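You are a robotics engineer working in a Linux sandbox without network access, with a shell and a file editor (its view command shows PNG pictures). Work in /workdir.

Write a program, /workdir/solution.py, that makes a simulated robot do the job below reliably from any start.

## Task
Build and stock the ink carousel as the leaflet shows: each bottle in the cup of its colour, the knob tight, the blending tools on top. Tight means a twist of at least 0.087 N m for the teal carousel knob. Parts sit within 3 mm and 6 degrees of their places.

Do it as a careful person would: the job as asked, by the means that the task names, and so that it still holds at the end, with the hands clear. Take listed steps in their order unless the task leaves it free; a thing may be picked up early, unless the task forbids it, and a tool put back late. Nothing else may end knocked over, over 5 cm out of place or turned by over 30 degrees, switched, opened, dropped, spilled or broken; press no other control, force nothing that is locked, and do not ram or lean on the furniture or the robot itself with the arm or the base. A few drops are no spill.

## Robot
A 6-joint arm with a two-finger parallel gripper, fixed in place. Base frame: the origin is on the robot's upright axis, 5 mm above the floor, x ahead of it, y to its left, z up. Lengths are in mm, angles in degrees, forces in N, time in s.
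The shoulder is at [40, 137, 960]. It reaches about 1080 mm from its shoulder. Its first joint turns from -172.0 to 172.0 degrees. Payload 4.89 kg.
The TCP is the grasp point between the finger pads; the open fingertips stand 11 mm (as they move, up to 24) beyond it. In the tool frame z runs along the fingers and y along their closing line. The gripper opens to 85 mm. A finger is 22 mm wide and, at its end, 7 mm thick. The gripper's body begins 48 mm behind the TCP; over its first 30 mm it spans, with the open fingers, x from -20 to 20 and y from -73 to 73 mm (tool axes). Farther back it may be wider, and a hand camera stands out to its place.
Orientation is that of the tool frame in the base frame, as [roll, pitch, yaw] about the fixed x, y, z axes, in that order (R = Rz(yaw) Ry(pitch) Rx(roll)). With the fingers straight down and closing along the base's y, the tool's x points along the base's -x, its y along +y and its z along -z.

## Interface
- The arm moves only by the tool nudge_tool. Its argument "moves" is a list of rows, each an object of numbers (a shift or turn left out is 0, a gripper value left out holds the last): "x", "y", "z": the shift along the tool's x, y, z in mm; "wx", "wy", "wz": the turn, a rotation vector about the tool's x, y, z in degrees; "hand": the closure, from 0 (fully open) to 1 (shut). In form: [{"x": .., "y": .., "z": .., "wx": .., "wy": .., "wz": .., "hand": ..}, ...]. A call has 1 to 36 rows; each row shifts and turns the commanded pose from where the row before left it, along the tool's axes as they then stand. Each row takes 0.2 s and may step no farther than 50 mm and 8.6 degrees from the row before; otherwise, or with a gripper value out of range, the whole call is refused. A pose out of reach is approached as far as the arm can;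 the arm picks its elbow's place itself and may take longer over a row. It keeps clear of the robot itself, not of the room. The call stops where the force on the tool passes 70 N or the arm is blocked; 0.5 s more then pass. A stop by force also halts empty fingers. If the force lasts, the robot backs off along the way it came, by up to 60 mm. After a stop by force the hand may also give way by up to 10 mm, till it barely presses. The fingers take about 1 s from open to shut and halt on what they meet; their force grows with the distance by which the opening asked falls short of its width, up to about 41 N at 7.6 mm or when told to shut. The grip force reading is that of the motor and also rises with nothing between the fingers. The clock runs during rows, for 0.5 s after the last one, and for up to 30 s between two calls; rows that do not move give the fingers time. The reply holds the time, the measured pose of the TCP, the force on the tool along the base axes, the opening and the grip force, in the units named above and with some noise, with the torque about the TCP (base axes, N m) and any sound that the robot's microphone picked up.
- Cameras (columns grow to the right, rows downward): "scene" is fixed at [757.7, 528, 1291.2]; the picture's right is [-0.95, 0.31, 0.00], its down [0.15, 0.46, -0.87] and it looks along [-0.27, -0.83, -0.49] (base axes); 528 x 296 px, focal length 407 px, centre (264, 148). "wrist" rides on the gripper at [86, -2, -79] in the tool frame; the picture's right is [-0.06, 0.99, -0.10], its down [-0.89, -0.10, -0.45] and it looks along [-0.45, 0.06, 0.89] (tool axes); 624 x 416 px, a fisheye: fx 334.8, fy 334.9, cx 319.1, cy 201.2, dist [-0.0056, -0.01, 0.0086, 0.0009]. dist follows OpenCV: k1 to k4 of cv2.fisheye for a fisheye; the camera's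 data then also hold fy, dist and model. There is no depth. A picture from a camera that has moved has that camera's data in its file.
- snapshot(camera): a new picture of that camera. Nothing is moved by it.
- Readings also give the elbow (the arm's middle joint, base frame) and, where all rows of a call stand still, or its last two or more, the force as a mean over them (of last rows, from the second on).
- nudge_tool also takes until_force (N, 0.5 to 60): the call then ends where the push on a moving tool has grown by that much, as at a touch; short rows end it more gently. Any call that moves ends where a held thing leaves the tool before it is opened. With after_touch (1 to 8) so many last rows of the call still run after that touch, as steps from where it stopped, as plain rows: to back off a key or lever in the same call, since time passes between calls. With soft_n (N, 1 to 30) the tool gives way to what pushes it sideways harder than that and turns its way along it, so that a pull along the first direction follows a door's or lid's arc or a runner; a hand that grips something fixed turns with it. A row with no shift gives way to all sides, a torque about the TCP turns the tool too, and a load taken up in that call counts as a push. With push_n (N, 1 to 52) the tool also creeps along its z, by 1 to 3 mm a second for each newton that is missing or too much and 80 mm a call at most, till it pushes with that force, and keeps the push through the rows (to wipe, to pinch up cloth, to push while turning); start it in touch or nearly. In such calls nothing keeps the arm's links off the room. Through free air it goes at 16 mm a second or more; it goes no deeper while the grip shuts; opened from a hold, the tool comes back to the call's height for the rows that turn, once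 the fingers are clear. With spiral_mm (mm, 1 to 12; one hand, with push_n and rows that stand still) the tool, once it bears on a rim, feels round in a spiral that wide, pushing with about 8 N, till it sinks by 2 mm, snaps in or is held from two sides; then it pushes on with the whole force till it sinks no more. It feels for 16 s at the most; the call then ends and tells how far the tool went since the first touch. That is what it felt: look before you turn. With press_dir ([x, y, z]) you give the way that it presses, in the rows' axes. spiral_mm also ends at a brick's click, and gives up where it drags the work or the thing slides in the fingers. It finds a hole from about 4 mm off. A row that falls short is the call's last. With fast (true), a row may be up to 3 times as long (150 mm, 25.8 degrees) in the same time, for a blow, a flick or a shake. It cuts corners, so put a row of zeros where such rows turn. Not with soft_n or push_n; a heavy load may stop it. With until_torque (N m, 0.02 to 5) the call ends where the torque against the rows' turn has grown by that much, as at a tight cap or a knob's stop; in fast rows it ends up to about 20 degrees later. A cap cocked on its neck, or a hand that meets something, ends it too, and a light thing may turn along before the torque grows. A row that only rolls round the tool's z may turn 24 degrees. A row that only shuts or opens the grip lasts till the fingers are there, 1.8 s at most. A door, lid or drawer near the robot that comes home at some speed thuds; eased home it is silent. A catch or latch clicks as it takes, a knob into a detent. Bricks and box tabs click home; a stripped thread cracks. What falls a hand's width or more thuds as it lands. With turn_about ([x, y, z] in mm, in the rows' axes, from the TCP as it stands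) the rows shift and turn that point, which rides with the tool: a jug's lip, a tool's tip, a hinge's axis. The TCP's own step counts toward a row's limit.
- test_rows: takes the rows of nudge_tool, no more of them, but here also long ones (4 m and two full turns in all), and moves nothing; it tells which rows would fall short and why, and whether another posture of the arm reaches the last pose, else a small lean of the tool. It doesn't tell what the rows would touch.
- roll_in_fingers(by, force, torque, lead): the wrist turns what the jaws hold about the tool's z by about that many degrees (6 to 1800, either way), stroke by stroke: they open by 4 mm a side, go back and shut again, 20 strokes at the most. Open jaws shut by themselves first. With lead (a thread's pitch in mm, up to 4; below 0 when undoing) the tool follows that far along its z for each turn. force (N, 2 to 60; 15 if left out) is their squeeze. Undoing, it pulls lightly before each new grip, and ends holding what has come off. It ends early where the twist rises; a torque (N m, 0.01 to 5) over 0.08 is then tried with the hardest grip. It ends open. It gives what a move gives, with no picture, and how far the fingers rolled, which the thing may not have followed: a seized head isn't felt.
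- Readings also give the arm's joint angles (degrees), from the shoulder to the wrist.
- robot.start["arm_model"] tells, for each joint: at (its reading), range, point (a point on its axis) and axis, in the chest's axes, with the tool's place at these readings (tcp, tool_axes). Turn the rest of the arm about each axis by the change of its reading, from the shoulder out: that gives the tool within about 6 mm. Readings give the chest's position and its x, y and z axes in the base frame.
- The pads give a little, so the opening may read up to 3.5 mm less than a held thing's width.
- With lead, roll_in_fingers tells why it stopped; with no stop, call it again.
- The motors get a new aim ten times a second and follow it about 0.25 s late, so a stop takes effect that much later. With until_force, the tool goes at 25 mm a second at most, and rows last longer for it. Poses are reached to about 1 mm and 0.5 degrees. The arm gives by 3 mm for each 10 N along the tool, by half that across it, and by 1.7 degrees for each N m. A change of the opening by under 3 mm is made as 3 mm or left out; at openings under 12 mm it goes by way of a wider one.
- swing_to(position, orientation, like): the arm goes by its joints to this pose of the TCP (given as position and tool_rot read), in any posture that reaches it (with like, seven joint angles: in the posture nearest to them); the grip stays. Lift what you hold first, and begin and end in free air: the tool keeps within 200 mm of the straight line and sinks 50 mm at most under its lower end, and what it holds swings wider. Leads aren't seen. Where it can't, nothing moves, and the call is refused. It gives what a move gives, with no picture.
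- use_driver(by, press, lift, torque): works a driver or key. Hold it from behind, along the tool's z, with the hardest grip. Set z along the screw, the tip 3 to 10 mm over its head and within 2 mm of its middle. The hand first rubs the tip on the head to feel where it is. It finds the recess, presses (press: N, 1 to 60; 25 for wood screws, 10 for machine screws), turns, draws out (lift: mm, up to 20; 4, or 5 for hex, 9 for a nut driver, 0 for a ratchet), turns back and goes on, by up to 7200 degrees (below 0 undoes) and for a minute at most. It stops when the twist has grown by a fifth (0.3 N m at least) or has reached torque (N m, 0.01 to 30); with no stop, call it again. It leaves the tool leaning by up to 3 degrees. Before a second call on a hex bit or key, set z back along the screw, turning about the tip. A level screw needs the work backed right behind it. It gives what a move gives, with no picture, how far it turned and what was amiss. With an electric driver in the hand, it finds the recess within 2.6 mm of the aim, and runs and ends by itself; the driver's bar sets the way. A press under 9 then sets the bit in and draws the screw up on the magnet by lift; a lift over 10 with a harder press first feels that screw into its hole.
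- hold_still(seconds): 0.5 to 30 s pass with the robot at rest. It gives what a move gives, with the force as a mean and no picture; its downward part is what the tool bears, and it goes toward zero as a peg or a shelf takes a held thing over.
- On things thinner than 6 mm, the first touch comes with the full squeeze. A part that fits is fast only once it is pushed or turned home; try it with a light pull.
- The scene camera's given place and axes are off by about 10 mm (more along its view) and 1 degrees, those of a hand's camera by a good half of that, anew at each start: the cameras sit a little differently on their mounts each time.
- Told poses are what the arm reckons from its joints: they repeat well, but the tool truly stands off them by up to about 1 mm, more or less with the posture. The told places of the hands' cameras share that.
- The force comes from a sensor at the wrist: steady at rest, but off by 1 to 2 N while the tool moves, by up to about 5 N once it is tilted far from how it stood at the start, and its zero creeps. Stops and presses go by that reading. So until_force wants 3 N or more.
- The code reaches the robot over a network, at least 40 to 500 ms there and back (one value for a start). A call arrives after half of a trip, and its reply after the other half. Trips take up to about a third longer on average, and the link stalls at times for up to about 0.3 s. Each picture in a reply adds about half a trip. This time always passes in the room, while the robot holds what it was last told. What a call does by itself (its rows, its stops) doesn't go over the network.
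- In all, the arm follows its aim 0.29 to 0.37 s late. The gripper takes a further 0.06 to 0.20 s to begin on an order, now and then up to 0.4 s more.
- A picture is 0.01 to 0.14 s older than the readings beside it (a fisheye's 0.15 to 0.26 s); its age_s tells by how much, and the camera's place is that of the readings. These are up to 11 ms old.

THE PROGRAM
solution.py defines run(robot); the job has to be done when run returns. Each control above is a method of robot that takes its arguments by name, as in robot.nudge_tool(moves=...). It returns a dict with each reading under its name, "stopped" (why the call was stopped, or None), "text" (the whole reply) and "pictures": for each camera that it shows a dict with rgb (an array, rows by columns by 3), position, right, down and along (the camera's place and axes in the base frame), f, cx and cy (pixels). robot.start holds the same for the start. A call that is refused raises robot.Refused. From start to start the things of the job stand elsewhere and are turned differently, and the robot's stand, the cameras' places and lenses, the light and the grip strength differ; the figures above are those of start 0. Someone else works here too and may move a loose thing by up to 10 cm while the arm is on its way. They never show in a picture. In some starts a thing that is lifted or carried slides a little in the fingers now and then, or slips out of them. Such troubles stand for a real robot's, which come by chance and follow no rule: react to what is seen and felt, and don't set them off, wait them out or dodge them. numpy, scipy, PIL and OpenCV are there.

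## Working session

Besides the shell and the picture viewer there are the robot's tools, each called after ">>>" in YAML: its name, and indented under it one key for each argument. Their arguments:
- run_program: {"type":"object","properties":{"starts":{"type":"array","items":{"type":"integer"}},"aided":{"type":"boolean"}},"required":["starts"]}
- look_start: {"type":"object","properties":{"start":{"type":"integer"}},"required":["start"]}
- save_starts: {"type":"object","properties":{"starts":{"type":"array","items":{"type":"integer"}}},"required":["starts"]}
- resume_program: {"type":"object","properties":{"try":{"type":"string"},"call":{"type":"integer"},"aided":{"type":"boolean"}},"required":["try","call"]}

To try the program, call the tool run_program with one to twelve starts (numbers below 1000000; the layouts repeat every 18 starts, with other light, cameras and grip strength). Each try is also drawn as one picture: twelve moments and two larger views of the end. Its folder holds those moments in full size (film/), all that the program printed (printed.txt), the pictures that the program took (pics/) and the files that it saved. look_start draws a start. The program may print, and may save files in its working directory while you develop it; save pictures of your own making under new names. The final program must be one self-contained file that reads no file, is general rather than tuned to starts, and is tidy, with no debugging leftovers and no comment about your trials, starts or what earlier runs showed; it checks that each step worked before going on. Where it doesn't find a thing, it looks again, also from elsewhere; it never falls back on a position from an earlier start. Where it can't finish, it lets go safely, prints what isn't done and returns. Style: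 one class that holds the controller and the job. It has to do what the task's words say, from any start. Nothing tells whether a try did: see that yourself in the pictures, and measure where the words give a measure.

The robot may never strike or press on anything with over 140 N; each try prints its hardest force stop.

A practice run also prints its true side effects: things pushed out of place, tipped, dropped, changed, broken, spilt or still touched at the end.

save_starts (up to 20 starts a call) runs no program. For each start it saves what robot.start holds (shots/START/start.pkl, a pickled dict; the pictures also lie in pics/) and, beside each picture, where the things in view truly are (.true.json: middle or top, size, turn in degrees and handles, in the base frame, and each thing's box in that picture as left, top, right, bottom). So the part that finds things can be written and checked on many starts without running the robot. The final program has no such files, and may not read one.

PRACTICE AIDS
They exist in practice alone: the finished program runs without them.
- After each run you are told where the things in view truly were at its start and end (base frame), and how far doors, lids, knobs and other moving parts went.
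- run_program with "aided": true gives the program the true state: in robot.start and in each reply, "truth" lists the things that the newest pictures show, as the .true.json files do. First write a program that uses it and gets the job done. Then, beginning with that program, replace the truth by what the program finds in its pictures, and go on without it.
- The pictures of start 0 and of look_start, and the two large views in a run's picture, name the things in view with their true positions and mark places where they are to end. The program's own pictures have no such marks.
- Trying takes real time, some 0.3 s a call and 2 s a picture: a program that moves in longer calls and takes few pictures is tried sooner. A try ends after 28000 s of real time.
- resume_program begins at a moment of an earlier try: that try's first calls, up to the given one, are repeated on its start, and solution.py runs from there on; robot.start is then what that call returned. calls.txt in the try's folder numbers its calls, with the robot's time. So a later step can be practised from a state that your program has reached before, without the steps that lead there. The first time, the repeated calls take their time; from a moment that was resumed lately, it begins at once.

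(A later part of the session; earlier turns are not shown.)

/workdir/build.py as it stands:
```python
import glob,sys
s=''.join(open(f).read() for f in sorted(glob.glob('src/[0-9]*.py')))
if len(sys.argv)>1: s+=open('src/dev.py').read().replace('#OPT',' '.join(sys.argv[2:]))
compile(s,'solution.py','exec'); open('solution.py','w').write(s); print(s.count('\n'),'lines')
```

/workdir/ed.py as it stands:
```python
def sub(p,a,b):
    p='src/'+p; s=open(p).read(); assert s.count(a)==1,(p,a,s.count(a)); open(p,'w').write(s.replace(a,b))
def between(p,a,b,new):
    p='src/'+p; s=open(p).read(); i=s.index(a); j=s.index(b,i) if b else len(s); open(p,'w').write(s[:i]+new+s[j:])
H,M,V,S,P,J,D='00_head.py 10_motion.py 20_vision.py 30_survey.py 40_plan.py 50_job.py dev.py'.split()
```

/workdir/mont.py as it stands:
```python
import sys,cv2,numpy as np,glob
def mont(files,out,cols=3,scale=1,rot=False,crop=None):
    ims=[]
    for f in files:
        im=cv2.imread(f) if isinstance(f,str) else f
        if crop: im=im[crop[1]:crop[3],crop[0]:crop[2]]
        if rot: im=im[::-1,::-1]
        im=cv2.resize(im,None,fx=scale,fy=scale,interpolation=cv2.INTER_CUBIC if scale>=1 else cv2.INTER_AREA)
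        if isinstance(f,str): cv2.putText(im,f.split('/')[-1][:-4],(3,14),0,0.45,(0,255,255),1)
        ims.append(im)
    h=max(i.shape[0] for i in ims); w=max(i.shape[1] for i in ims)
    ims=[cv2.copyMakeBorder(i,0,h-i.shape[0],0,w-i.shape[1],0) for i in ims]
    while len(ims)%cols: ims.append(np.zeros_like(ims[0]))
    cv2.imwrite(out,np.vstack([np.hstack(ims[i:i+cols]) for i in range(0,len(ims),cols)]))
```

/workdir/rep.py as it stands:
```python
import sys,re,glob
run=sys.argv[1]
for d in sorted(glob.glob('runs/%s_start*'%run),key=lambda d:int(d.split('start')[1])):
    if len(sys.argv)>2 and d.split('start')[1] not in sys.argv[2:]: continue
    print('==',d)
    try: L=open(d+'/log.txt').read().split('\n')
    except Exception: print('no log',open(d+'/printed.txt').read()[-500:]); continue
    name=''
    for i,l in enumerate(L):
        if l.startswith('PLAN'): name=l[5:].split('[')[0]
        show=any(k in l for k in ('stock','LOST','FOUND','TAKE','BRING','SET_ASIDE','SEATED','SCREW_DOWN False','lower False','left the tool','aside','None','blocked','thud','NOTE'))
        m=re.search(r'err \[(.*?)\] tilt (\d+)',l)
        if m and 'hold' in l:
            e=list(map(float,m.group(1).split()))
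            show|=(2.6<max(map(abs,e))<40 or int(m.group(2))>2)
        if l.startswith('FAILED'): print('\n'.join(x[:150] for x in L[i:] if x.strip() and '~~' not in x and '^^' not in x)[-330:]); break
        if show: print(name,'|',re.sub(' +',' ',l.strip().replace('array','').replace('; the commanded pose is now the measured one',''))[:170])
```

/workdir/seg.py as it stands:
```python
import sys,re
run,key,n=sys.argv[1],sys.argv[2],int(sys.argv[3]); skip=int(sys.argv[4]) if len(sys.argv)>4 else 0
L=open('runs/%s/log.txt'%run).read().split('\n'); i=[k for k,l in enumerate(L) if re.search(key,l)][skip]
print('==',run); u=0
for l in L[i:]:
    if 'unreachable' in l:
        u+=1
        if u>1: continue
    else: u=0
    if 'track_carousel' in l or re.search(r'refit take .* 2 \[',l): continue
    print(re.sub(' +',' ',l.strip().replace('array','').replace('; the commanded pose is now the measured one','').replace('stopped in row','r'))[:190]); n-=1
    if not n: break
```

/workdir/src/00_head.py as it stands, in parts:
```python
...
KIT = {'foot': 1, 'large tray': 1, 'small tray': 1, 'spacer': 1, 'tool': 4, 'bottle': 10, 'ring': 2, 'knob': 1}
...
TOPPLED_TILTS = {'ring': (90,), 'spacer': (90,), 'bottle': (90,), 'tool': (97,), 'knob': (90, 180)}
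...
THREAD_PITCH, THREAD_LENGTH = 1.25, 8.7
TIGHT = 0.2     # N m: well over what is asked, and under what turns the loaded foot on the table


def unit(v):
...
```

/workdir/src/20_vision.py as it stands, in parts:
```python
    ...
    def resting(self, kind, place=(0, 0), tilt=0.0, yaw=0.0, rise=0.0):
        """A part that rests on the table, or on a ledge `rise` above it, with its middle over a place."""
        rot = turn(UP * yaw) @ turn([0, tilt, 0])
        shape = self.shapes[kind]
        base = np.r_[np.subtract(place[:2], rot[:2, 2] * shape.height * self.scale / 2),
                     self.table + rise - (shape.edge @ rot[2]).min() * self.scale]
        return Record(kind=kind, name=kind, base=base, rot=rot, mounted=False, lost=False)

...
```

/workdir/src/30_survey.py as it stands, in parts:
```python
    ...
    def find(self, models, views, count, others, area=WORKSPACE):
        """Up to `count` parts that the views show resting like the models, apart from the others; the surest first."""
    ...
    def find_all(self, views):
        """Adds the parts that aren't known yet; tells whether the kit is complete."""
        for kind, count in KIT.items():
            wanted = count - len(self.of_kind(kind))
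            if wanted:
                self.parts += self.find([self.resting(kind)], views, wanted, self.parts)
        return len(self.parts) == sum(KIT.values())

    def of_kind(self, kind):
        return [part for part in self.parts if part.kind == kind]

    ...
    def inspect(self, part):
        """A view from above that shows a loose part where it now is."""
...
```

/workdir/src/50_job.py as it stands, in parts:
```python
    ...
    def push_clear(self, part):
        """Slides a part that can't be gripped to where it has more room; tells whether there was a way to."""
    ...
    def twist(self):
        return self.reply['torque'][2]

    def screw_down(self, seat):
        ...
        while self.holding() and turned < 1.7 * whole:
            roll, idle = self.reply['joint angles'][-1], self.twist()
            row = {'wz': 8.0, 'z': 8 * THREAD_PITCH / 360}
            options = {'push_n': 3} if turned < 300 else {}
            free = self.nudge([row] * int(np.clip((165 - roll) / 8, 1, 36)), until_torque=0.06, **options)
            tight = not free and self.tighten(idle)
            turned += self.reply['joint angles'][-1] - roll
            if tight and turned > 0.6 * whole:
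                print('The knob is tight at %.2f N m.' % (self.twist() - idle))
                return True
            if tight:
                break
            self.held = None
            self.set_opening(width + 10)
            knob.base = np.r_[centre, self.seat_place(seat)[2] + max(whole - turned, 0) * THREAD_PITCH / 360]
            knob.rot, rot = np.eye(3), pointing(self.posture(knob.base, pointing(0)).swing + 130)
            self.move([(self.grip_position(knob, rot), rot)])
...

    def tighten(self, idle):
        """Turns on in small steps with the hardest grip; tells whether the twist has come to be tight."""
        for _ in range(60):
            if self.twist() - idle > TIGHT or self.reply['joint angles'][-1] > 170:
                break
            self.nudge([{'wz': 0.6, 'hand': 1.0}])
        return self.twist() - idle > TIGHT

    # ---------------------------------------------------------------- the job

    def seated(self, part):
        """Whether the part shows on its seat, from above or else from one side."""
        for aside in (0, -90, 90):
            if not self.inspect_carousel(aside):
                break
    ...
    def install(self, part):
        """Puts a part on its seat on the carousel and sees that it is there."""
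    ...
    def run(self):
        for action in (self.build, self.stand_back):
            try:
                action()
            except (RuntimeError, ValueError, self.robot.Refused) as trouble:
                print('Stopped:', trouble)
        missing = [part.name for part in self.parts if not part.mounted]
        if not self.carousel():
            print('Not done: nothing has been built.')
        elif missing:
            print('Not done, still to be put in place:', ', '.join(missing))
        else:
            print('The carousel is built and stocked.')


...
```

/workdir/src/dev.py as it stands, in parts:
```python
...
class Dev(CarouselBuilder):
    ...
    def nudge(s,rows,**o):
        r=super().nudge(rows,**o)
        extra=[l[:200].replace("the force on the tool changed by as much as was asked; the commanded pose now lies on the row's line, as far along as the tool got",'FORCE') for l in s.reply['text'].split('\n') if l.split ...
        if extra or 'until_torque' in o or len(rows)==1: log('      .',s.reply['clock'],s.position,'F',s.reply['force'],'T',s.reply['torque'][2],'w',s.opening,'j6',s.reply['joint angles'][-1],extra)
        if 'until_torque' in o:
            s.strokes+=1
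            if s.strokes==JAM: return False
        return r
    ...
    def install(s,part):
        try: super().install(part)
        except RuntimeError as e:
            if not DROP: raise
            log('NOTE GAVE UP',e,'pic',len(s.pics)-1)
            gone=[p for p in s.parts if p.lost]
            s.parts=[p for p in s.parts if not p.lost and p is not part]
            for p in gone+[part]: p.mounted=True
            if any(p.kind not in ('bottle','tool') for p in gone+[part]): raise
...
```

```bash
cd /workdir && python rep.py 022 | grep -v "stock check \[\]\|stock mount"; python seg.py 022_start104 '^PLAN knob' 200 | grep -v "T -\?0.0[0-2] w 3" | awk 'NR<14 || NR%6==0' | cut -c1-150 | head -50
```

```text
== runs/022_start100
ring  | . 130.8 [ 291.7 -477.9 909.9] F [1.6, 0.9, 0.9] T 0.08 w 28.4 j6 121.2 ['stopped in row 6: the held thing left the tool']
ring  | LOST [('ring', '')] pic 17
ring  | FOUND ring [ 351.4 -476.8 735.8] [0. 0. 1.] 0.84 pic 20
pink bottle  | . 315.2 [ 565.2 -213.3 907.5] F [1.1, 0.2, 0.4] T 0.01 w 10.3 j6 -1.3 ['stopped in row 4: the held thing left the tool']
pink bottle  | LOST [('pink bottle', '')] pic 37
pink bottle  | FOUND pink bottle [ 563.4 -211.1 748.8] [-0.6 0.8 0. ] 0.73 pic 40
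knob  | NOTE tighten True 0.25 above 1.2
== runs/022_start101
pink bottle  | hold True w 15.6 sup 0.42 382 pic 28 NOTE slid [-0.2 0.8 -3.1]
small tray  | hold True w 24.4 sup 0.34 3649 pic 105 NOTE slid [ 0.5 0.3 -6. ]
knob  | NOTE tighten True 0.29 above -0.6
== runs/022_start102
small tray  | TAKE False pic 101
small tray  | LOST [('small tray', '')] pic 102
small tray  | FOUND small tray [ 165.4 -650.9 731.2] [0. 0. 1.] 0.83 pic 105
knob  | NOTE tighten True 0.21 above 0.0
== runs/022_start103
knob  | NOTE tighten False 0.05 above 8.3
knob  | NOTE tighten True 0.23 above 0.5
knob  | FIND_CAROUSEL None pic 114
== runs/022_start104
knob  | NOTE tighten False 0.10 above 1.3
knob  | NOTE tighten False 0.06 above 1.4
knob  | NOTE tighten True 0.32 above -0.5
knob  | FIND_CAROUSEL None pic 114
tool  | hold True w 21.7 sup 0.56 411 pic 120 NOTE slid [ 0.5 -0.8 -1.9]
== runs/022_start105
ring  | hold True w 35.0 sup 0.41 409 pic 95 NOTE slid [ 0.9 0.1 -1.6]
knob  | PLAN knob [ 823.4 -586.5 741.3] r1011 -> [ 443.3 -547.8 906.4] None 0.1s pic 107 t 833.1
knob  | PLAN knob [ 823.2 -586.7 741.3] r1011 -> [ 724. -385. 741.3] aside [([-36., -15.]), ([-36., -15.])] 0.1s pic 109 t 838.7
knob  | SET_ASIDE True pic 112
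knob  | NOTE tighten True 0.40 above 1.5
== runs/022_start106
yellow bottle  | hold True w 17.2 sup 0.38 305 pic 58 NOTE slid [ 0.5 0.2 -3.6]
small tray  | . 872.7 [ 599.7 -347.2 974.8] F [0.0, 0.1, 0.2] T -0.01 w 15.2 j6 0.2 ['heard: thud', 'stopped in row 19: the held thing left the tool']
small tray  | LOST [('small tray', '')] pic 104
small tray  | FOUND small tray [ 580.3 -401.4 729.8] [0. 0. 1.] 0.82 pic 107
knob  | NOTE tighten True 0.24 above 1.6
== runs/022_start107
knob  | NOTE tighten True 0.26 above -0.4
== runs/022_start108
knob  | NOTE tighten True 0.27 above -0.2
== 022_start104
PLAN knob [ 428.5 -586.1 740. ] r726 -> [ 209.3 -509.5 895.4] [([-72., 0.]), ([-90., 0.])] 0.1s pic 107 t 802.2
refit take knob 1 [0.4 0.5 0. ] sup 0.78 209
hold True w 27.0 sup 0.67 136 pic 109
hold True w 27.0 sup 0.54 132 pic 110
. 829.3 [ 208.5 -509.5 930.4] F [-2.1, -0.6, 0.2] T 0.0 w 27.0 j6 1.5 ['r 6: FORCE']
lower True [-0.8 0.3 9.5]
. 834.8 [ 209. -507.9 929.7] F [-1.0, 5.6, 0.8] T 0.01 w 27.0 j6 161.8 []
. 858.4 [ 209.7 -510.1 928.8] F [4.6, -3.4, 2.0] T 0.01 w 26.2 j6 158.1 []
. 885.4 [ 209.8 -510. 928.2] F [1.9, -0.4, 0.5] T 0.01 w 27.4 j6 158.3 []
. 915.2 [ 207.7 -511.5 927.1] F [-2.4, -4.7, -0.5] T 0.02 w 26.2 j6 157.9 []
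. 941.8 [ 209.9 -508.3 926.4] F [2.4, 3.8, -0.3] T 0.02 w 27.4 j6 157.8 []
. 967.8 [ 207.8 -510.7 925.7] F [-3.4, -5.3, -0.3] T 0.03 w 27.0 j6 157.9 []
. 1020.2 [ 210.3 -507.9 924.8] F [1.5, -3.8, -0.4] T 0.0 w 27.4 j6 -61.1 []
. 1026.0 [ 210.3 -507.6 924.7] F [2.2, -1.4, 0.0] T 0.01 w 27.4 j6 -57.6 []
. 1031.6 [ 210.6 -507.4 924.9] F [2.1, -1.3, -0.4] T 0.02 w 27.0 j6 -54.0 []
. 1037.4 [ 210.6 -507.1 924.8] F [2.4, -1.3, -0.3] T 0.02 w 27.0 j6 -50.6 []
. 1043.1 [ 210.8 -507.2 924.8] F [2.4, -1.3, -0.3] T 0.01 w 27.0 j6 -46.7 []
. 1048.8 [ 211. -507. 924.8] F [2.8, -1.8, -0.1] T 0.02 w 27.0 j6 -43.3 []
. 1055.0 [ 211.1 -506.8 924.9] F [2.7, 2.1, 0.6] T 0.04 w 27.0 j6 -39.6 []
. 1060.7 [ 211.3 -506.7 924.9] F [2.8, 1.2, 1.0] T 0.01 w 27.0 j6 -36.3 []
. 1066.5 [ 211.5 -506.3 925. ] F [3.0, 1.3, 1.2] T 0.03 w 27.0 j6 -32.5 []
. 1072.2 [ 211.6 -506.2 924.9] F [5.8, 0.9, 0.8] T 0.04 w 26.2 j6 -28.8 []
. 1092.8 [ 210.1 -505.4 923.8] F [-0.5, 5.1, -0.8] T 0.03 w 27.4 j6 -28.9 []
. 1098.8 [ 210.8 -505.6 923.9] F [3.4, 2.9, 0.4] T 0.04 w 27.4 j6 -25.4 []
. 1104.7 [ 211.1 -506. 924. ] F [2.2, 5.5, 1.3] T 0.03 w 27.4 j6 -21.6 []
. 1110.4 [ 211.2 -506.3 923.9] F [3.5, 2.9, 0.1] T 0.04 w 27.4 j6 -18.2 []
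. 1116.2 [ 211.4 -506.2 923.8] F [5.3, 1.4, -2.2] T 0.02 w 27.4 j6 -14.4 []
. 1122.0 [ 211.4 -506.3 923.9] F [4.9, 1.0, -1.8] T 0.03 w 27.4 j6 -10.9 []
. 1127.9 [ 211.5 -506.5 923.9] F [5.9, 1.5, 0.2] T 0.04 w 27.4 j6 -7.3 []
. 1133.6 [ 211.5 -506.6 923.8] F [6.2, 1.5, 0.1] T 0.04 w 27.4 j6 -3.9 []
. 1139.3 [ 211.6 -506.9 923.7] F [5.6, -1.7, -2.0] T 0.05 w 27.4 j6 -0.3 []
. 1145.1 [ 211.5 -507. 923.9] F [5.0, -1.9, -2.2] T 0.04 w 27.4 j6 3.3 []
NOTE tighten False 0.06 above 1.4
. 1203.3 [ 208.1 -507.5 921.4] F [4.9, 0.2, 0.1] T 0.07 w 27.4 j6 105.1 []
. 1209.1 [ 208. -507.4 921.3] F [2.5, 0.2, -0.1] T 0.08 w 27.4 j6 108.8 []
. 1214.8 [ 207.8 -507.3 921.4] F [5.9, -0.6, -0.1] T 0.1 w 27.4 j6 111.9 []
. 1220.5 [ 208.1 -507.3 921.3] F [3.3, 0.5, -0.3] T 0.11 w 27.4 j6 115.8 []
. 1226.3 [ 207.9 -507.4 921.2] F [2.8, -0.2, -0.2] T 0.11 w 27.4 j6 119.3 []
. 1232.1 [ 207.9 -507.3 921.2] F [3.7, 0.4, -0.5] T 0.13 w 27.4 j6 123.0 []
. 1237.8 [ 207.8 -507.4 921.1] F [3.2, 0.0, 0.3] T 0.3 w 27.4 j6 126.3 []
refit take tool 1 [0.7 0.2 0. ] sup 0.63 407
PLAN tool [ 507.7 -495.2 740. ] r709 -> [ 183.3 -478.7 873.1] [([-63., 0.]), ([-93.9, 0. ])] 0.0s pic 123 t 1304.6
lower True [-0.1 0.2 2. ]
```

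```bash
cd /workdir && ls runs/022_start100 runs/022_start100/film | tr '\n' ' '; cat > ends.py <<'E'
import sys,glob,cv2,numpy as np
from mont import mont
ims=[]
for d in sorted(glob.glob('runs/%s_start*'%sys.argv[1])):
    F=sorted(glob.glob(d+'/pics/*wrist*.png'),key=lambda f:int(f.split('/')[-1].split('_')[0]))
    for f in (F[-3],F[-1]):
        im=cv2.imread(f)[20:310,170:470].copy(); cv2.putText(im,d.split('start')[1],(3,18),0,.6,(0,0,255),2); ims.append(im)
mont(ims,'v/a.png',6)
E
python ends.py 022
```

```text
runs/022_start100: calls.txt film film.png log.pkl log.txt pics printed.txt solution.py  runs/022_start100/film: 00_0s.png 01_39s.png 02_126s.png 03_176s.png 04_254s.png 05_391s.png 06_552s.png 07_847s.png 08_999s.png 09_1173s.png 10_1450s.png 11_1682s.png 
```

View /workdir/v/a.png

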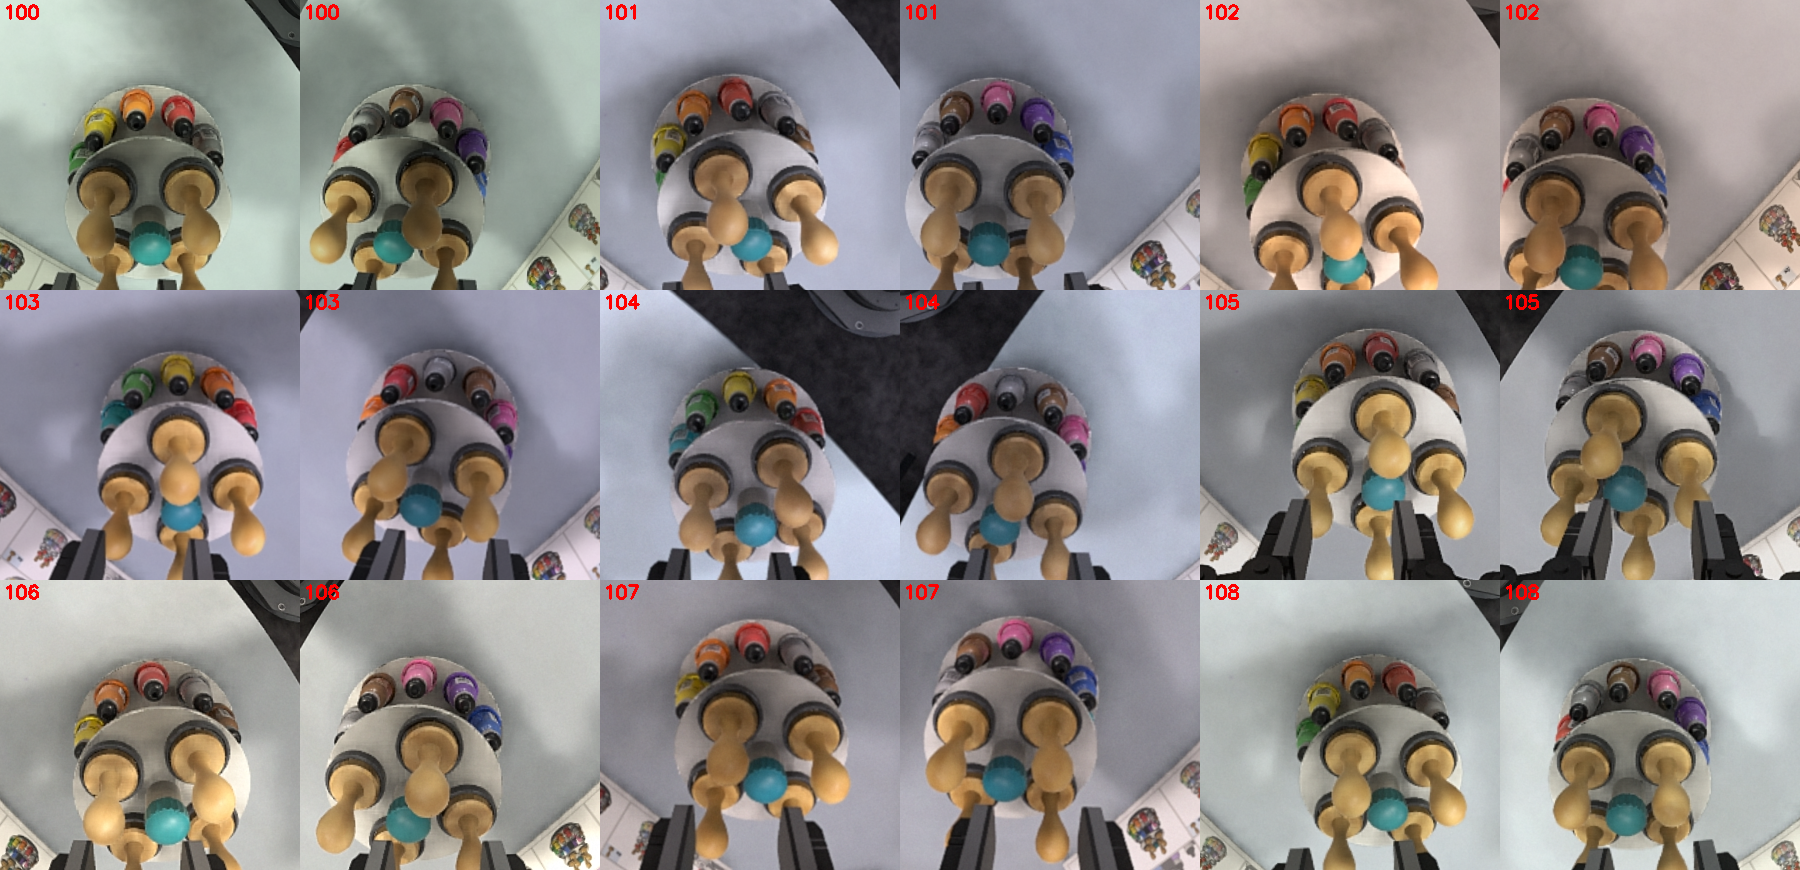

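View /workdir/runs/022_start104/film.png

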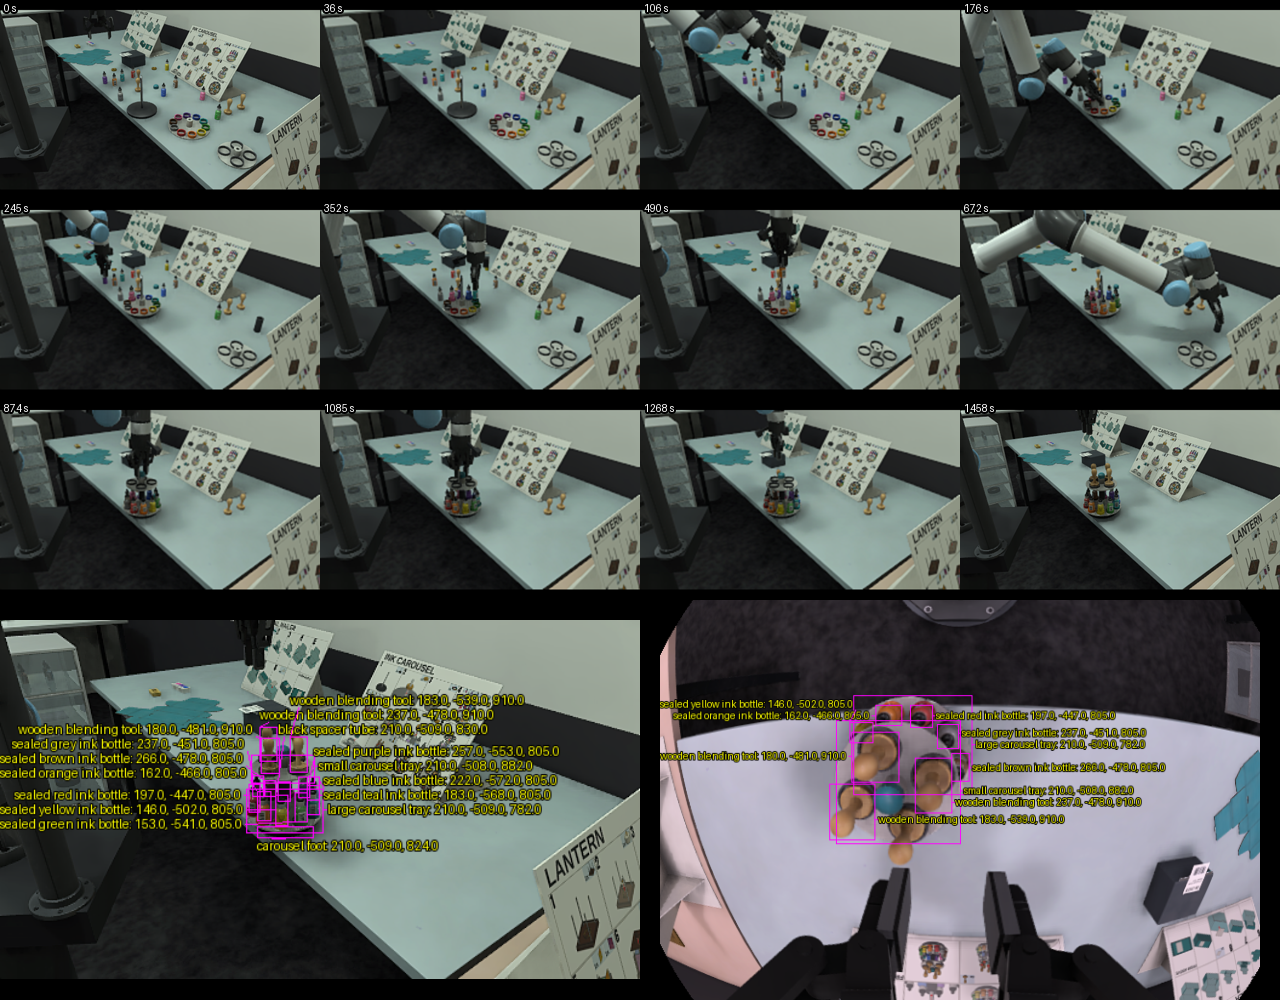

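```bash
cd /workdir && cp -r src src_v3 && cat > e4.py <<'E'
from ed import *
sub(H,"TIGHT = 0.2     # N m: well over what is asked, and under what turns the loaded foot on the table\n",
"TIGHT = 0.2             # N m: well over what is asked, and under what turns the loaded foot on the table\nTIGHT_ENOUGH = 0.12     # N m: what will do where the foot turns along sooner\n")
between(J,"    def tighten","    # ----",'''    def tighten(self, idle):
        """Turns on in small steps with the hardest grip; gives the twist if the knob has come tight, else None."""
        twists = [self.twist() - idle]
        while twists[-1] < TIGHT and len(twists) < 80 and self.reply['joint angles'][-1] < 170:
            if len(twists) > 8 and max(twists[-8:]) < 0.04:
                return None
            self.nudge([{'wz': 0.6, 'hand': 1.0}])
            twists.append(self.twist() - idle)
        if twists[-1] >= TIGHT:
            return twists[-1]
        lasting = np.median(twists[-60:])
        return lasting if len(twists) >= 60 and lasting > TIGHT_ENOUGH else None

''')
sub(J,"% (self.twist() - idle))","% tight)")
sub(S,'''            wanted = count - len(self.of_kind(kind))
            if wanted:
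                self.parts += self.find([self.resting(kind)], views, wanted, self.parts)
''','''            wanted = count - len(self.of_kind(kind))
            if wanted:
                models = [self.resting(kind, tilt=tilt) for tilt in (TOPPLED_TILTS.get(kind, ()) if toppled else (0,))]
                self.parts += self.find(models, views, wanted, self.parts)
''')
sub(S,"        for kind, count in KIT.items():\n            wanted","        for toppled, (kind, count) in product((False, True), KIT.items()):\n            wanted")
sub(J,"except (RuntimeError, ValueError, self.robot.Refused) as trouble","except Exception as trouble")
sub(D,"JAM=0","JAM=0; PUSH=()")
sub(D,"        try: super().install(part)\n","        if part.name in PUSH and s.rng.random()<.5: s.inspect(part); s.push_clear(part)\n        try: super().install(part)\n")
E
python e4.py; python build.py dev "DROP={'large tray':.7,'small tray':.7,'bottle':.7,'spacer':.6,'ring':.4,'knob':.6,'tool':.4}; LATE=13; PUSH=('ring','knob','pink bottle'); SKIP=('teal','green','orange','red','grey')"
```

```text
1702 lines
```

>>> run_program:
  starts: [18,19,20,21,22,26,27,30]
  aided: true

```text
start 18: the program ran to its end; ended at 2238 s after 1529 calls; force stops 0; side effects: none; picture: runs/023_start18/film.png
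truly, at the start (base frame, mm): carousel foot middle [524.0, -292.0, 816.0], turned 66.0 degrees; large carousel tray middle [286.0, -641.0, 752.0], turned -137.0 degrees; black spacer tube middle [636.0, -100.0, 764.0], turned -161.0 degrees; small carousel tray middle [365.0, -500.0, 748.0], turned -110.0 degrees; brass glide ring middle [635.0, -207.0, 739.0], turned -93.0 degrees; brass glide ring middle [396.0, -308.0, 739.0], turned -24.0 degrees; sealed red ink bottle middle [701.0, -134.0, 769.0], turned 41.0 degrees; sealed orange ink bottle middle [666.0, -47.0, 769.0], turned 0.0 degrees; sealed yellow ink bottle middle [468.0, -185.0, 769.0], turned 106.0 degrees; sealed green ink bottle middle [429.0, -826.0, 769.0], turned -140.0 degrees; sealed teal ink bottle middle [852.0, -212.0, 769.0], turned 62.0 degrees; sealed blue ink bottle middle [662.0, -294.0, 769.0], turned 109.0 degrees; sealed purple ink bottle middle [553.0, -52.0, 769.0], turned -92.0 degrees; sealed pink ink bottle middle [484.0, -92.0, 769.0], turned 34.0 degrees; sealed brown ink bottle middle [432.0, -666.0, 769.0], turned 32.0 degrees; sealed grey ink bottle middle [615.0, 27.0, 769.0], turned 164.0 degrees
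truly, at the end (base frame, mm): carousel foot middle [522.0, -290.0, 816.0], turned 65.0 degrees; large carousel tray middle [522.0, -290.0, 775.0], turned -97.0 degrees; black spacer tube middle [522.0, -290.0, 822.0], turned 179.0 degrees; small carousel tray middle [522.0, -290.0, 873.0], turned -86.0 degrees; sealed red ink bottle middle [701.0, -134.0, 769.0], turned 41.0 degrees; sealed orange ink bottle middle [666.0, -47.0, 769.0], turned 0.0 degrees; sealed yellow ink bottle middle [496.0, -347.0, 797.0], turned 98.0 degrees; sealed green ink bottle middle [429.0, -826.0, 769.0], turned -140.0 degrees; sealed teal ink bottle middle [852.0, -212.0, 769.0], turned 62.0 degrees; sealed blue ink bottle middle [584.0, -298.0, 797.0], turned -115.0 degrees; sealed purple ink bottle middle [576.0, -259.0, 797.0], turned -9.0 degrees; sealed pink ink bottle middle [548.0, -233.0, 797.0], turned 174.0 degrees; sealed brown ink bottle middle [510.0, -229.0, 797.0], turned -162.0 degrees; sealed grey ink bottle middle [615.0, 27.0, 769.0], turned 164.0 degrees; wooden blending tool middle [497.0, -319.0, 900.0], turned 70.0 degrees; wooden blending tool middle [493.0, -264.0, 900.0], turned 110.0 degrees
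The knob is tight at 0.46 N m.
Not done, still to be put in place: orange bottle, red bottle, teal bottle, grey bottle, green bottle

start 19: the program ran to its end; ended at 1913 s after 1082 calls; force stops 0; side effects: none; picture: runs/023_start19/film.png
truly, at the start (base frame, mm): carousel foot middle [511.0, -488.0, 832.0], turned -131.0 degrees; large carousel tray middle [145.0, -703.0, 766.0], turned -114.0 degrees; black spacer tube middle [224.0, -802.0, 778.0], turned 14.0 degrees; small carousel tray middle [281.0, -596.0, 762.0], turned -110.0 degrees; brass glide ring middle [536.0, -164.0, 752.0], turned -30.0 degrees; brass glide ring middle [457.0, -312.0, 752.0], turned -137.0 degrees; sealed red ink bottle middle [648.0, -66.0, 783.0], turned 2.0 degrees; sealed orange ink bottle middle [716.0, -444.0, 783.0], turned -66.0 degrees; sealed yellow ink bottle middle [546.0, -221.0, 783.0], turned 167.0 degrees; sealed green ink bottle middle [483.0, -256.0, 783.0], turned -179.0 degrees; sealed teal ink bottle middle [598.0, -280.0, 783.0], turned 25.0 degrees; sealed blue ink bottle middle [318.0, -765.0, 783.0], turned 147.0 degrees; sealed purple ink bottle middle [638.0, -562.0, 783.0], turned 39.0 degrees; sealed pink ink bottle middle [369.0, -381.0, 783.0], turned 44.0 degrees; sealed brown ink bottle middle [286.0, -805.0, 783.0], turned 146.0 degrees; sealed grey ink bottle middle [752.0, -66.0, 783.0], turned 66.0 degrees
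truly, at the end (base frame, mm): carousel foot middle [511.0, -487.0, 832.0], turned -131.0 degrees; large carousel tray middle [511.0, -487.0, 790.0], turned -87.0 degrees; black spacer tube middle [511.0, -487.0, 837.0], turned 41.0 degrees; small carousel tray middle [511.0, -487.0, 890.0], turned -90.0 degrees; sealed red ink bottle middle [648.0, -66.0, 783.0], turned 2.0 degrees; sealed orange ink bottle middle [716.0, -444.0, 783.0], turned -66.0 degrees; sealed yellow ink bottle middle [494.0, -548.0, 812.0], turned 119.0 degrees; sealed green ink bottle middle [483.0, -256.0, 783.0], turned -179.0 degrees; sealed teal ink bottle middle [598.0, -280.0, 783.0], turned 25.0 degrees; sealed purple ink bottle middle [561.0, -448.0, 812.0], turned -168.0 degrees; sealed pink ink bottle middle [527.0, -425.0, 812.0], turned 53.0 degrees; sealed brown ink bottle middle [488.0, -427.0, 812.0], turned 32.0 degrees; sealed grey ink bottle middle [752.0, -66.0, 783.0], turned 66.0 degrees; wooden blending tool middle [539.0, -457.0, 918.0], turned -166.0 degrees; wooden blending tool middle [483.0, -516.0, 918.0], turned 78.0 degrees; wooden blending tool middle [541.0, -515.0, 918.0], turned -171.0 degrees
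The knob is tight at 0.39 N m.
Not done, still to be put in place: orange bottle, green bottle, teal bottle, red bottle, grey bottle

start 20: the program ran to its end; ended at 1460 s after 954 calls; force stops 0; side effects: none; picture: runs/023_start20/film.png
truly, at the start (base frame, mm): carousel foot middle [353.0, -559.0, 826.0], turned -132.0 degrees; large carousel tray middle [-10.0, -736.0, 761.0], turned -121.0 degrees; black spacer tube middle [451.0, -683.0, 774.0], turned 48.0 degrees; small carousel tray middle [156.0, -701.0, 757.0], turned -50.0 degrees; brass glide ring middle [390.0, -402.0, 748.0], turned 53.0 degrees; brass glide ring middle [499.0, -457.0, 748.0], turned 134.0 degrees; sealed red ink bottle middle [441.0, -342.0, 778.0], turned -12.0 degrees; sealed orange ink bottle middle [166.0, -507.0, 778.0], turned 152.0 degrees; sealed yellow ink bottle middle [147.0, -867.0, 778.0], turned 42.0 degrees; sealed green ink bottle middle [672.0, -281.0, 778.0], turned 22.0 degrees; sealed teal ink bottle middle [605.0, -500.0, 778.0], turned 22.0 degrees; sealed blue ink bottle middle [664.0, -466.0, 778.0], turned -142.0 degrees; sealed purple ink bottle middle [635.0, -640.0, 778.0], turned -78.0 degrees; sealed pink ink bottle middle [475.0, -529.0, 778.0], turned 96.0 degrees; sealed brown ink bottle middle [351.0, -771.0, 778.0], turned -142.0 degrees; sealed grey ink bottle middle [-11.0, -879.0, 778.0], turned 151.0 degrees
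truly, at the end (base frame, mm): carousel foot middle [353.0, -559.0, 826.0], turned -132.0 degrees; large carousel tray middle [353.0, -560.0, 785.0], turned -89.0 degrees; black spacer tube middle [353.0, -560.0, 831.0], turned 47.0 degrees; small carousel tray middle [352.0, -559.0, 882.0], turned -32.0 degrees; sealed red ink bottle middle [441.0, -342.0, 778.0], turned -12.0 degrees; sealed orange ink bottle middle [166.0, -507.0, 778.0], turned 152.0 degrees; sealed yellow ink bottle middle [335.0, -619.0, 807.0], turned 98.0 degrees; sealed green ink bottle middle [672.0, -281.0, 778.0], turned 22.0 degrees; sealed teal ink bottle middle [605.0, -500.0, 778.0], turned 22.0 degrees; sealed blue ink bottle middle [415.0, -559.0, 807.0], turned 1.0 degrees; sealed purple ink bottle middle [402.0, -522.0, 807.0], turned -39.0 degrees; sealed pink ink bottle middle [370.0, -500.0, 807.0], turned 92.0 degrees; sealed brown ink bottle middle [332.0, -501.0, 807.0], turned -98.0 degrees; sealed grey ink bottle middle [-11.0, -879.0, 778.0], turned 151.0 degrees; wooden blending tool middle [313.0, -568.0, 910.0], turned 105.0 degrees; wooden blending tool middle [343.0, -521.0, 910.0], turned -11.0 degrees
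The knob is tight at 0.47 N m.
Not done, still to be put in place: teal bottle, green bottle, orange bottle, red bottle, grey bottle

start 21: the program ran to its end; ended at 3642 s after 2004 calls; force stops 0; side effects: none; picture: runs/023_start21/film.png
truly, at the start (base frame, mm): carousel foot middle [209.0, -607.0, 831.0], turned -151.0 degrees; large carousel tray middle [-15.0, -639.0, 765.0], turned -151.0 degrees; black spacer tube middle [392.0, -680.0, 777.0], turned 3.0 degrees; small carousel tray middle [-165.0, -736.0, 761.0], turned 137.0 degrees; brass glide ring middle [342.0, -345.0, 752.0], turned -60.0 degrees; brass glide ring middle [561.0, -494.0, 752.0], turned -61.0 degrees; sealed red ink bottle middle [365.0, -593.0, 782.0], turned -65.0 degrees; sealed orange ink bottle middle [37.0, -787.0, 782.0], turned -166.0 degrees; sealed yellow ink bottle middle [69.0, -952.0, 782.0], turned 167.0 degrees; sealed green ink bottle middle [274.0, -695.0, 782.0], turned 36.0 degrees; sealed teal ink bottle middle [250.0, -742.0, 782.0], turned -40.0 degrees; sealed blue ink bottle middle [484.0, -312.0, 782.0], turned -75.0 degrees; sealed purple ink bottle middle [104.0, -477.0, 782.0], turned -163.0 degrees; sealed pink ink bottle middle [146.0, -780.0, 782.0], turned 61.0 degrees; sealed brown ink bottle middle [374.0, -409.0, 782.0], turned 145.0 degrees; sealed grey ink bottle middle [193.0, -408.0, 782.0], turned -14.0 degrees
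truly, at the end (base frame, mm): carousel foot middle [209.0, -607.0, 831.0], turned -151.0 degrees; large carousel tray middle [209.0, -607.0, 789.0], turned -136.0 degrees; black spacer tube middle [209.0, -606.0, 836.0], turned -75.0 degrees; small carousel tray middle [209.0, -607.0, 888.0], turned -136.0 degrees; sealed red ink bottle middle [365.0, -593.0, 782.0], turned -65.0 degrees; sealed orange ink bottle middle [37.0, -787.0, 782.0], turned -166.0 degrees; sealed yellow ink bottle middle [151.0, -635.0, 811.0], turned -57.0 degrees; sealed green ink bottle middle [274.0, -695.0, 782.0], turned 36.0 degrees; sealed teal ink bottle middle [250.0, -742.0, 782.0], turned -40.0 degrees; sealed blue ink bottle middle [252.0, -652.0, 811.0], turned -62.0 degrees; sealed purple ink bottle middle [271.0, -618.0, 811.0], turned -62.0 degrees; sealed pink ink bottle middle [266.0, -580.0, 811.0], turned 119.0 degrees; sealed brown ink bottle middle [239.0, -551.0, 811.0], turned 24.0 degrees; sealed grey ink bottle middle [179.0, -131.0, 58.0], turned 1.0 degrees; wooden blending tool middle [208.0, -648.0, 916.0], turned -83.0 degrees; wooden blending tool middle [249.0, -608.0, 916.0], turned -34.0 degrees
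The knob is tight at 0.24 N m.
Not done, still to be put in place: orange bottle, red bottle, teal bottle, green bottle, grey bottle

start 22: the program ran to its end; ended at 2768 s after 1552 calls; force stops 0; side effects: none; picture: runs/023_start22/film.png
truly, at the start (base frame, mm): carousel foot middle [563.0, -390.0, 833.0], turned -135.0 degrees; large carousel tray middle [388.0, -548.0, 766.0], turned -98.0 degrees; black spacer tube middle [515.0, -678.0, 779.0], turned 137.0 degrees; small carousel tray middle [198.0, -672.0, 762.0], turned -56.0 degrees; brass glide ring middle [688.0, -179.0, 752.0], turned -87.0 degrees; brass glide ring middle [470.0, -315.0, 752.0], turned -112.0 degrees; sealed red ink bottle middle [340.0, -677.0, 784.0], turned -81.0 degrees; sealed orange ink bottle middle [569.0, -172.0, 784.0], turned -114.0 degrees; sealed yellow ink bottle middle [606.0, -590.0, 784.0], turned 63.0 degrees; sealed green ink bottle middle [659.0, -230.0, 784.0], turned 86.0 degrees; sealed teal ink bottle middle [751.0, -103.0, 784.0], turned -46.0 degrees; sealed blue ink bottle middle [434.0, -679.0, 784.0], turned 88.0 degrees; sealed purple ink bottle middle [695.0, -381.0, 784.0], turned 104.0 degrees; sealed pink ink bottle middle [665.0, -311.0, 784.0], turned 52.0 degrees; sealed brown ink bottle middle [398.0, -864.0, 784.0], turned 110.0 degrees; sealed grey ink bottle middle [529.0, -626.0, 784.0], turned -153.0 degrees
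truly, at the end (base frame, mm): carousel foot middle [562.0, -385.0, 833.0], turned -136.0 degrees; large carousel tray middle [562.0, -386.0, 790.0], turned -72.0 degrees; black spacer tube middle [563.0, -385.0, 839.0], turned 145.0 degrees; small carousel tray middle [562.0, -385.0, 893.0], turned -24.0 degrees; sealed red ink bottle middle [340.0, -677.0, 784.0], turned -81.0 degrees; sealed orange ink bottle middle [504.0, -165.0, 760.0], turned -98.0 degrees; sealed green ink bottle middle [580.0, -168.0, 760.0], turned 173.0 degrees; sealed teal ink bottle middle [754.0, -100.0, 784.0], turned -46.0 degrees; sealed blue ink bottle middle [624.0, -365.0, 813.0], turned 127.0 degrees; sealed purple ink bottle middle [601.0, -333.0, 813.0], turned -83.0 degrees; sealed pink ink bottle middle [562.0, -321.0, 813.0], turned 29.0 degrees; sealed brown ink bottle middle [524.0, -333.0, 813.0], turned -127.0 degrees; sealed grey ink bottle middle [579.0, -506.0, 760.0], turned 153.0 degrees; wooden blending tool middle [547.0, -347.0, 921.0], turned -175.0 degrees; wooden blending tool middle [524.0, -400.0, 921.0], turned 138.0 degrees; wooden blending tool middle [577.0, -424.0, 921.0], turned -158.0 degrees
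The knob is tight at 0.46 N m.
Not done, still to be put in place: orange bottle, red bottle, teal bottle, green bottle, grey bottle

start 26: the program ran to its end; ended at 1955 s after 1310 calls; force stops 0; side effects: cr yellow on the floor; picture: runs/023_start26/film.png
truly, at the start (base frame, mm): carousel foot middle [636.0, -437.0, 819.0], turned -134.0 degrees; large carousel tray middle [343.0, -672.0, 751.0], turned -91.0 degrees; black spacer tube middle [403.0, -784.0, 764.0], turned -48.0 degrees; small carousel tray middle [481.0, -575.0, 747.0], turned -130.0 degrees; brass glide ring middle [789.0, -39.0, 738.0], turned -16.0 degrees; brass glide ring middle [913.0, -163.0, 738.0], turned -108.0 degrees; sealed red ink bottle middle [749.0, -284.0, 769.0], turned 121.0 degrees; sealed orange ink bottle middle [639.0, -60.0, 769.0], turned -165.0 degrees; sealed yellow ink bottle middle [599.0, -78.0, 769.0], turned 25.0 degrees; sealed green ink bottle middle [902.0, -223.0, 769.0], turned -24.0 degrees; sealed teal ink bottle middle [570.0, -690.0, 769.0], turned 39.0 degrees; sealed blue ink bottle middle [825.0, -377.0, 769.0], turned 166.0 degrees; sealed purple ink bottle middle [685.0, 15.0, 769.0], turned -45.0 degrees; sealed pink ink bottle middle [772.0, -324.0, 769.0], turned -135.0 degrees; sealed brown ink bottle middle [527.0, -895.0, 769.0], turned 96.0 degrees; sealed grey ink bottle middle [679.0, -176.0, 769.0], turned 65.0 degrees
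truly, at the end (base frame, mm): carousel foot middle [636.0, -437.0, 819.0], turned -134.0 degrees; large carousel tray middle [636.0, -438.0, 776.0], turned -65.0 degrees; black spacer tube middle [636.0, -437.0, 825.0], turned 0.0 degrees; small carousel tray middle [636.0, -438.0, 878.0], turned -113.0 degrees; sealed red ink bottle middle [737.0, -278.0, 769.0], turned 141.0 degrees; sealed orange ink bottle middle [639.0, -60.0, 769.0], turned -165.0 degrees; sealed yellow ink bottle middle [208.0, 180.0, 6.0], turned 16.0 degrees; sealed green ink bottle middle [902.0, -223.0, 769.0], turned -24.0 degrees; sealed teal ink bottle middle [570.0, -690.0, 769.0], turned 39.0 degrees; sealed blue ink bottle middle [696.0, -410.0, 799.0], turned 172.0 degrees; sealed purple ink bottle middle [667.0, -381.0, 799.0], turned -82.0 degrees; sealed pink ink bottle middle [1056.0, -364.0, 746.0], turned -23.0 degrees; sealed brown ink bottle middle [591.0, -391.0, 799.0], turned 120.0 degrees; sealed grey ink bottle middle [679.0, -176.0, 769.0], turned 65.0 degrees; wooden blending tool middle [620.0, -399.0, 907.0], turned -4.0 degrees; wooden blending tool middle [675.0, -422.0, 907.0], turned 100.0 degrees
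The knob is tight at 0.42 N m.
Not done, still to be put in place: green bottle, red bottle, orange bottle, teal bottle, grey bottle

start 27: the program ran to its end; ended at 1726 s after 1441 calls; force stops 0; side effects: cr knob on the floor; picture: runs/023_start27/film.png
truly, at the start (base frame, mm): carousel foot middle [355.0, -672.0, 828.0], turned -131.0 degrees; large carousel tray middle [174.0, -743.0, 763.0], turned -118.0 degrees; black spacer tube middle [247.0, -842.0, 775.0], turned -96.0 degrees; small carousel tray middle [37.0, -863.0, 759.0], turned 124.0 degrees; brass glide ring middle [584.0, -255.0, 750.0], turned 156.0 degrees; brass glide ring middle [558.0, -440.0, 750.0], turned -43.0 degrees; sealed red ink bottle middle [372.0, -902.0, 780.0], turned -65.0 degrees; sealed orange ink bottle middle [103.0, -982.0, 780.0], turned -98.0 degrees; sealed yellow ink bottle middle [177.0, -910.0, 780.0], turned 38.0 degrees; sealed green ink bottle middle [292.0, -802.0, 780.0], turned -27.0 degrees; sealed teal ink bottle middle [565.0, -384.0, 780.0], turned -122.0 degrees; sealed blue ink bottle middle [371.0, -798.0, 780.0], turned 158.0 degrees; sealed purple ink bottle middle [206.0, -979.0, 780.0], turned -117.0 degrees; sealed pink ink bottle middle [668.0, -543.0, 780.0], turned 52.0 degrees; sealed brown ink bottle middle [719.0, -430.0, 780.0], turned 36.0 degrees; sealed grey ink bottle middle [571.0, -509.0, 780.0], turned 5.0 degrees
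truly, at the end (base frame, mm): carousel foot middle [355.0, -672.0, 828.0], turned -131.0 degrees; large carousel tray middle [355.0, -672.0, 787.0], turned -106.0 degrees; black spacer tube middle [355.0, -672.0, 834.0], turned 129.0 degrees; small carousel tray middle [355.0, -672.0, 886.0], turned 140.0 degrees; sealed red ink bottle middle [372.0, -902.0, 780.0], turned -65.0 degrees; sealed orange ink bottle middle [103.0, -982.0, 780.0], turned -98.0 degrees; sealed yellow ink bottle middle [319.0, -724.0, 809.0], turned 78.0 degrees; sealed green ink bottle middle [292.0, -802.0, 780.0], turned -27.0 degrees; sealed teal ink bottle middle [565.0, -384.0, 780.0], turned -122.0 degrees; sealed blue ink bottle middle [415.0, -690.0, 809.0], turned 169.0 degrees; sealed purple ink bottle middle [414.0, -651.0, 809.0], turned -97.0 degrees; sealed pink ink bottle middle [391.0, -620.0, 809.0], turned 143.0 degrees; sealed brown ink bottle middle [353.0, -608.0, 809.0], turned 101.0 degrees; sealed grey ink bottle middle [571.0, -509.0, 780.0], turned 5.0 degrees; wooden blending tool middle [449.0, -564.0, 782.0], turned -161.0 degrees; wooden blending tool middle [455.0, -486.0, 782.0], turned -175.0 degrees
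Stopped: the knob is not to be found
Not done, still to be put in place: tool, tool, tool, tool, red bottle, orange bottle, teal bottle, green bottle, grey bottle

start 30: the program ran to its end; ended at 1903 s after 1459 calls; force stops 0; side effects: none; picture: runs/023_start30/film.png
truly, at the start (base frame, mm): carousel foot middle [349.0, -654.0, 811.0], turned 134.0 degrees; large carousel tray middle [-25.0, -755.0, 748.0], turned -145.0 degrees; black spacer tube middle [707.0, -479.0, 760.0], turned -137.0 degrees; small carousel tray middle [175.0, -719.0, 744.0], turned -144.0 degrees; brass glide ring middle [495.0, -561.0, 735.0], turned 172.0 degrees; brass glide ring middle [376.0, -456.0, 735.0], turned 148.0 degrees; sealed red ink bottle middle [400.0, -527.0, 764.0], turned 151.0 degrees; sealed orange ink bottle middle [618.0, -522.0, 764.0], turned 44.0 degrees; sealed yellow ink bottle middle [586.0, -563.0, 764.0], turned -65.0 degrees; sealed green ink bottle middle [142.0, -888.0, 764.0], turned 89.0 degrees; sealed teal ink bottle middle [23.0, -912.0, 764.0], turned 29.0 degrees; sealed blue ink bottle middle [381.0, -786.0, 764.0], turned -34.0 degrees; sealed purple ink bottle middle [213.0, -1009.0, 764.0], turned -43.0 degrees; sealed pink ink bottle middle [698.0, -308.0, 764.0], turned -120.0 degrees; sealed brown ink bottle middle [638.0, -399.0, 764.0], turned 95.0 degrees; sealed grey ink bottle middle [572.0, -684.0, 764.0], turned -41.0 degrees
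truly, at the end (base frame, mm): carousel foot middle [350.0, -653.0, 811.0], turned 134.0 degrees; large carousel tray middle [350.0, -654.0, 771.0], turned -108.0 degrees; black spacer tube middle [351.0, -654.0, 817.0], turned 139.0 degrees; small carousel tray middle [350.0, -653.0, 867.0], turned -134.0 degrees; sealed red ink bottle middle [400.0, -527.0, 764.0], turned 151.0 degrees; sealed orange ink bottle middle [618.0, -522.0, 764.0], turned 44.0 degrees; sealed yellow ink bottle middle [314.0, -703.0, 793.0], turned -94.0 degrees; sealed green ink bottle middle [142.0, -888.0, 764.0], turned 89.0 degrees; sealed teal ink bottle middle [115.0, -812.0, 764.0], turned 30.0 degrees; sealed purple ink bottle middle [409.0, -635.0, 793.0], turned 108.0 degrees; sealed pink ink bottle middle [386.0, -604.0, 793.0], turned -156.0 degrees; sealed brown ink bottle middle [351.0, -591.0, 793.0], turned 84.0 degrees; wooden blending tool middle [349.0, -614.0, 894.0], turned 154.0 degrees; wooden blending tool middle [352.0, -693.0, 894.0], turned -91.0 degrees; wooden blending tool middle [311.0, -654.0, 894.0], turned 11.0 degrees; wooden blending tool middle [390.0, -653.0, 894.0], turned -8.0 degrees
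The knob is tight at 0.24 N m.
Not done, still to be put in place: red bottle, orange bottle, green bottle, grey bottle, teal bottle
```

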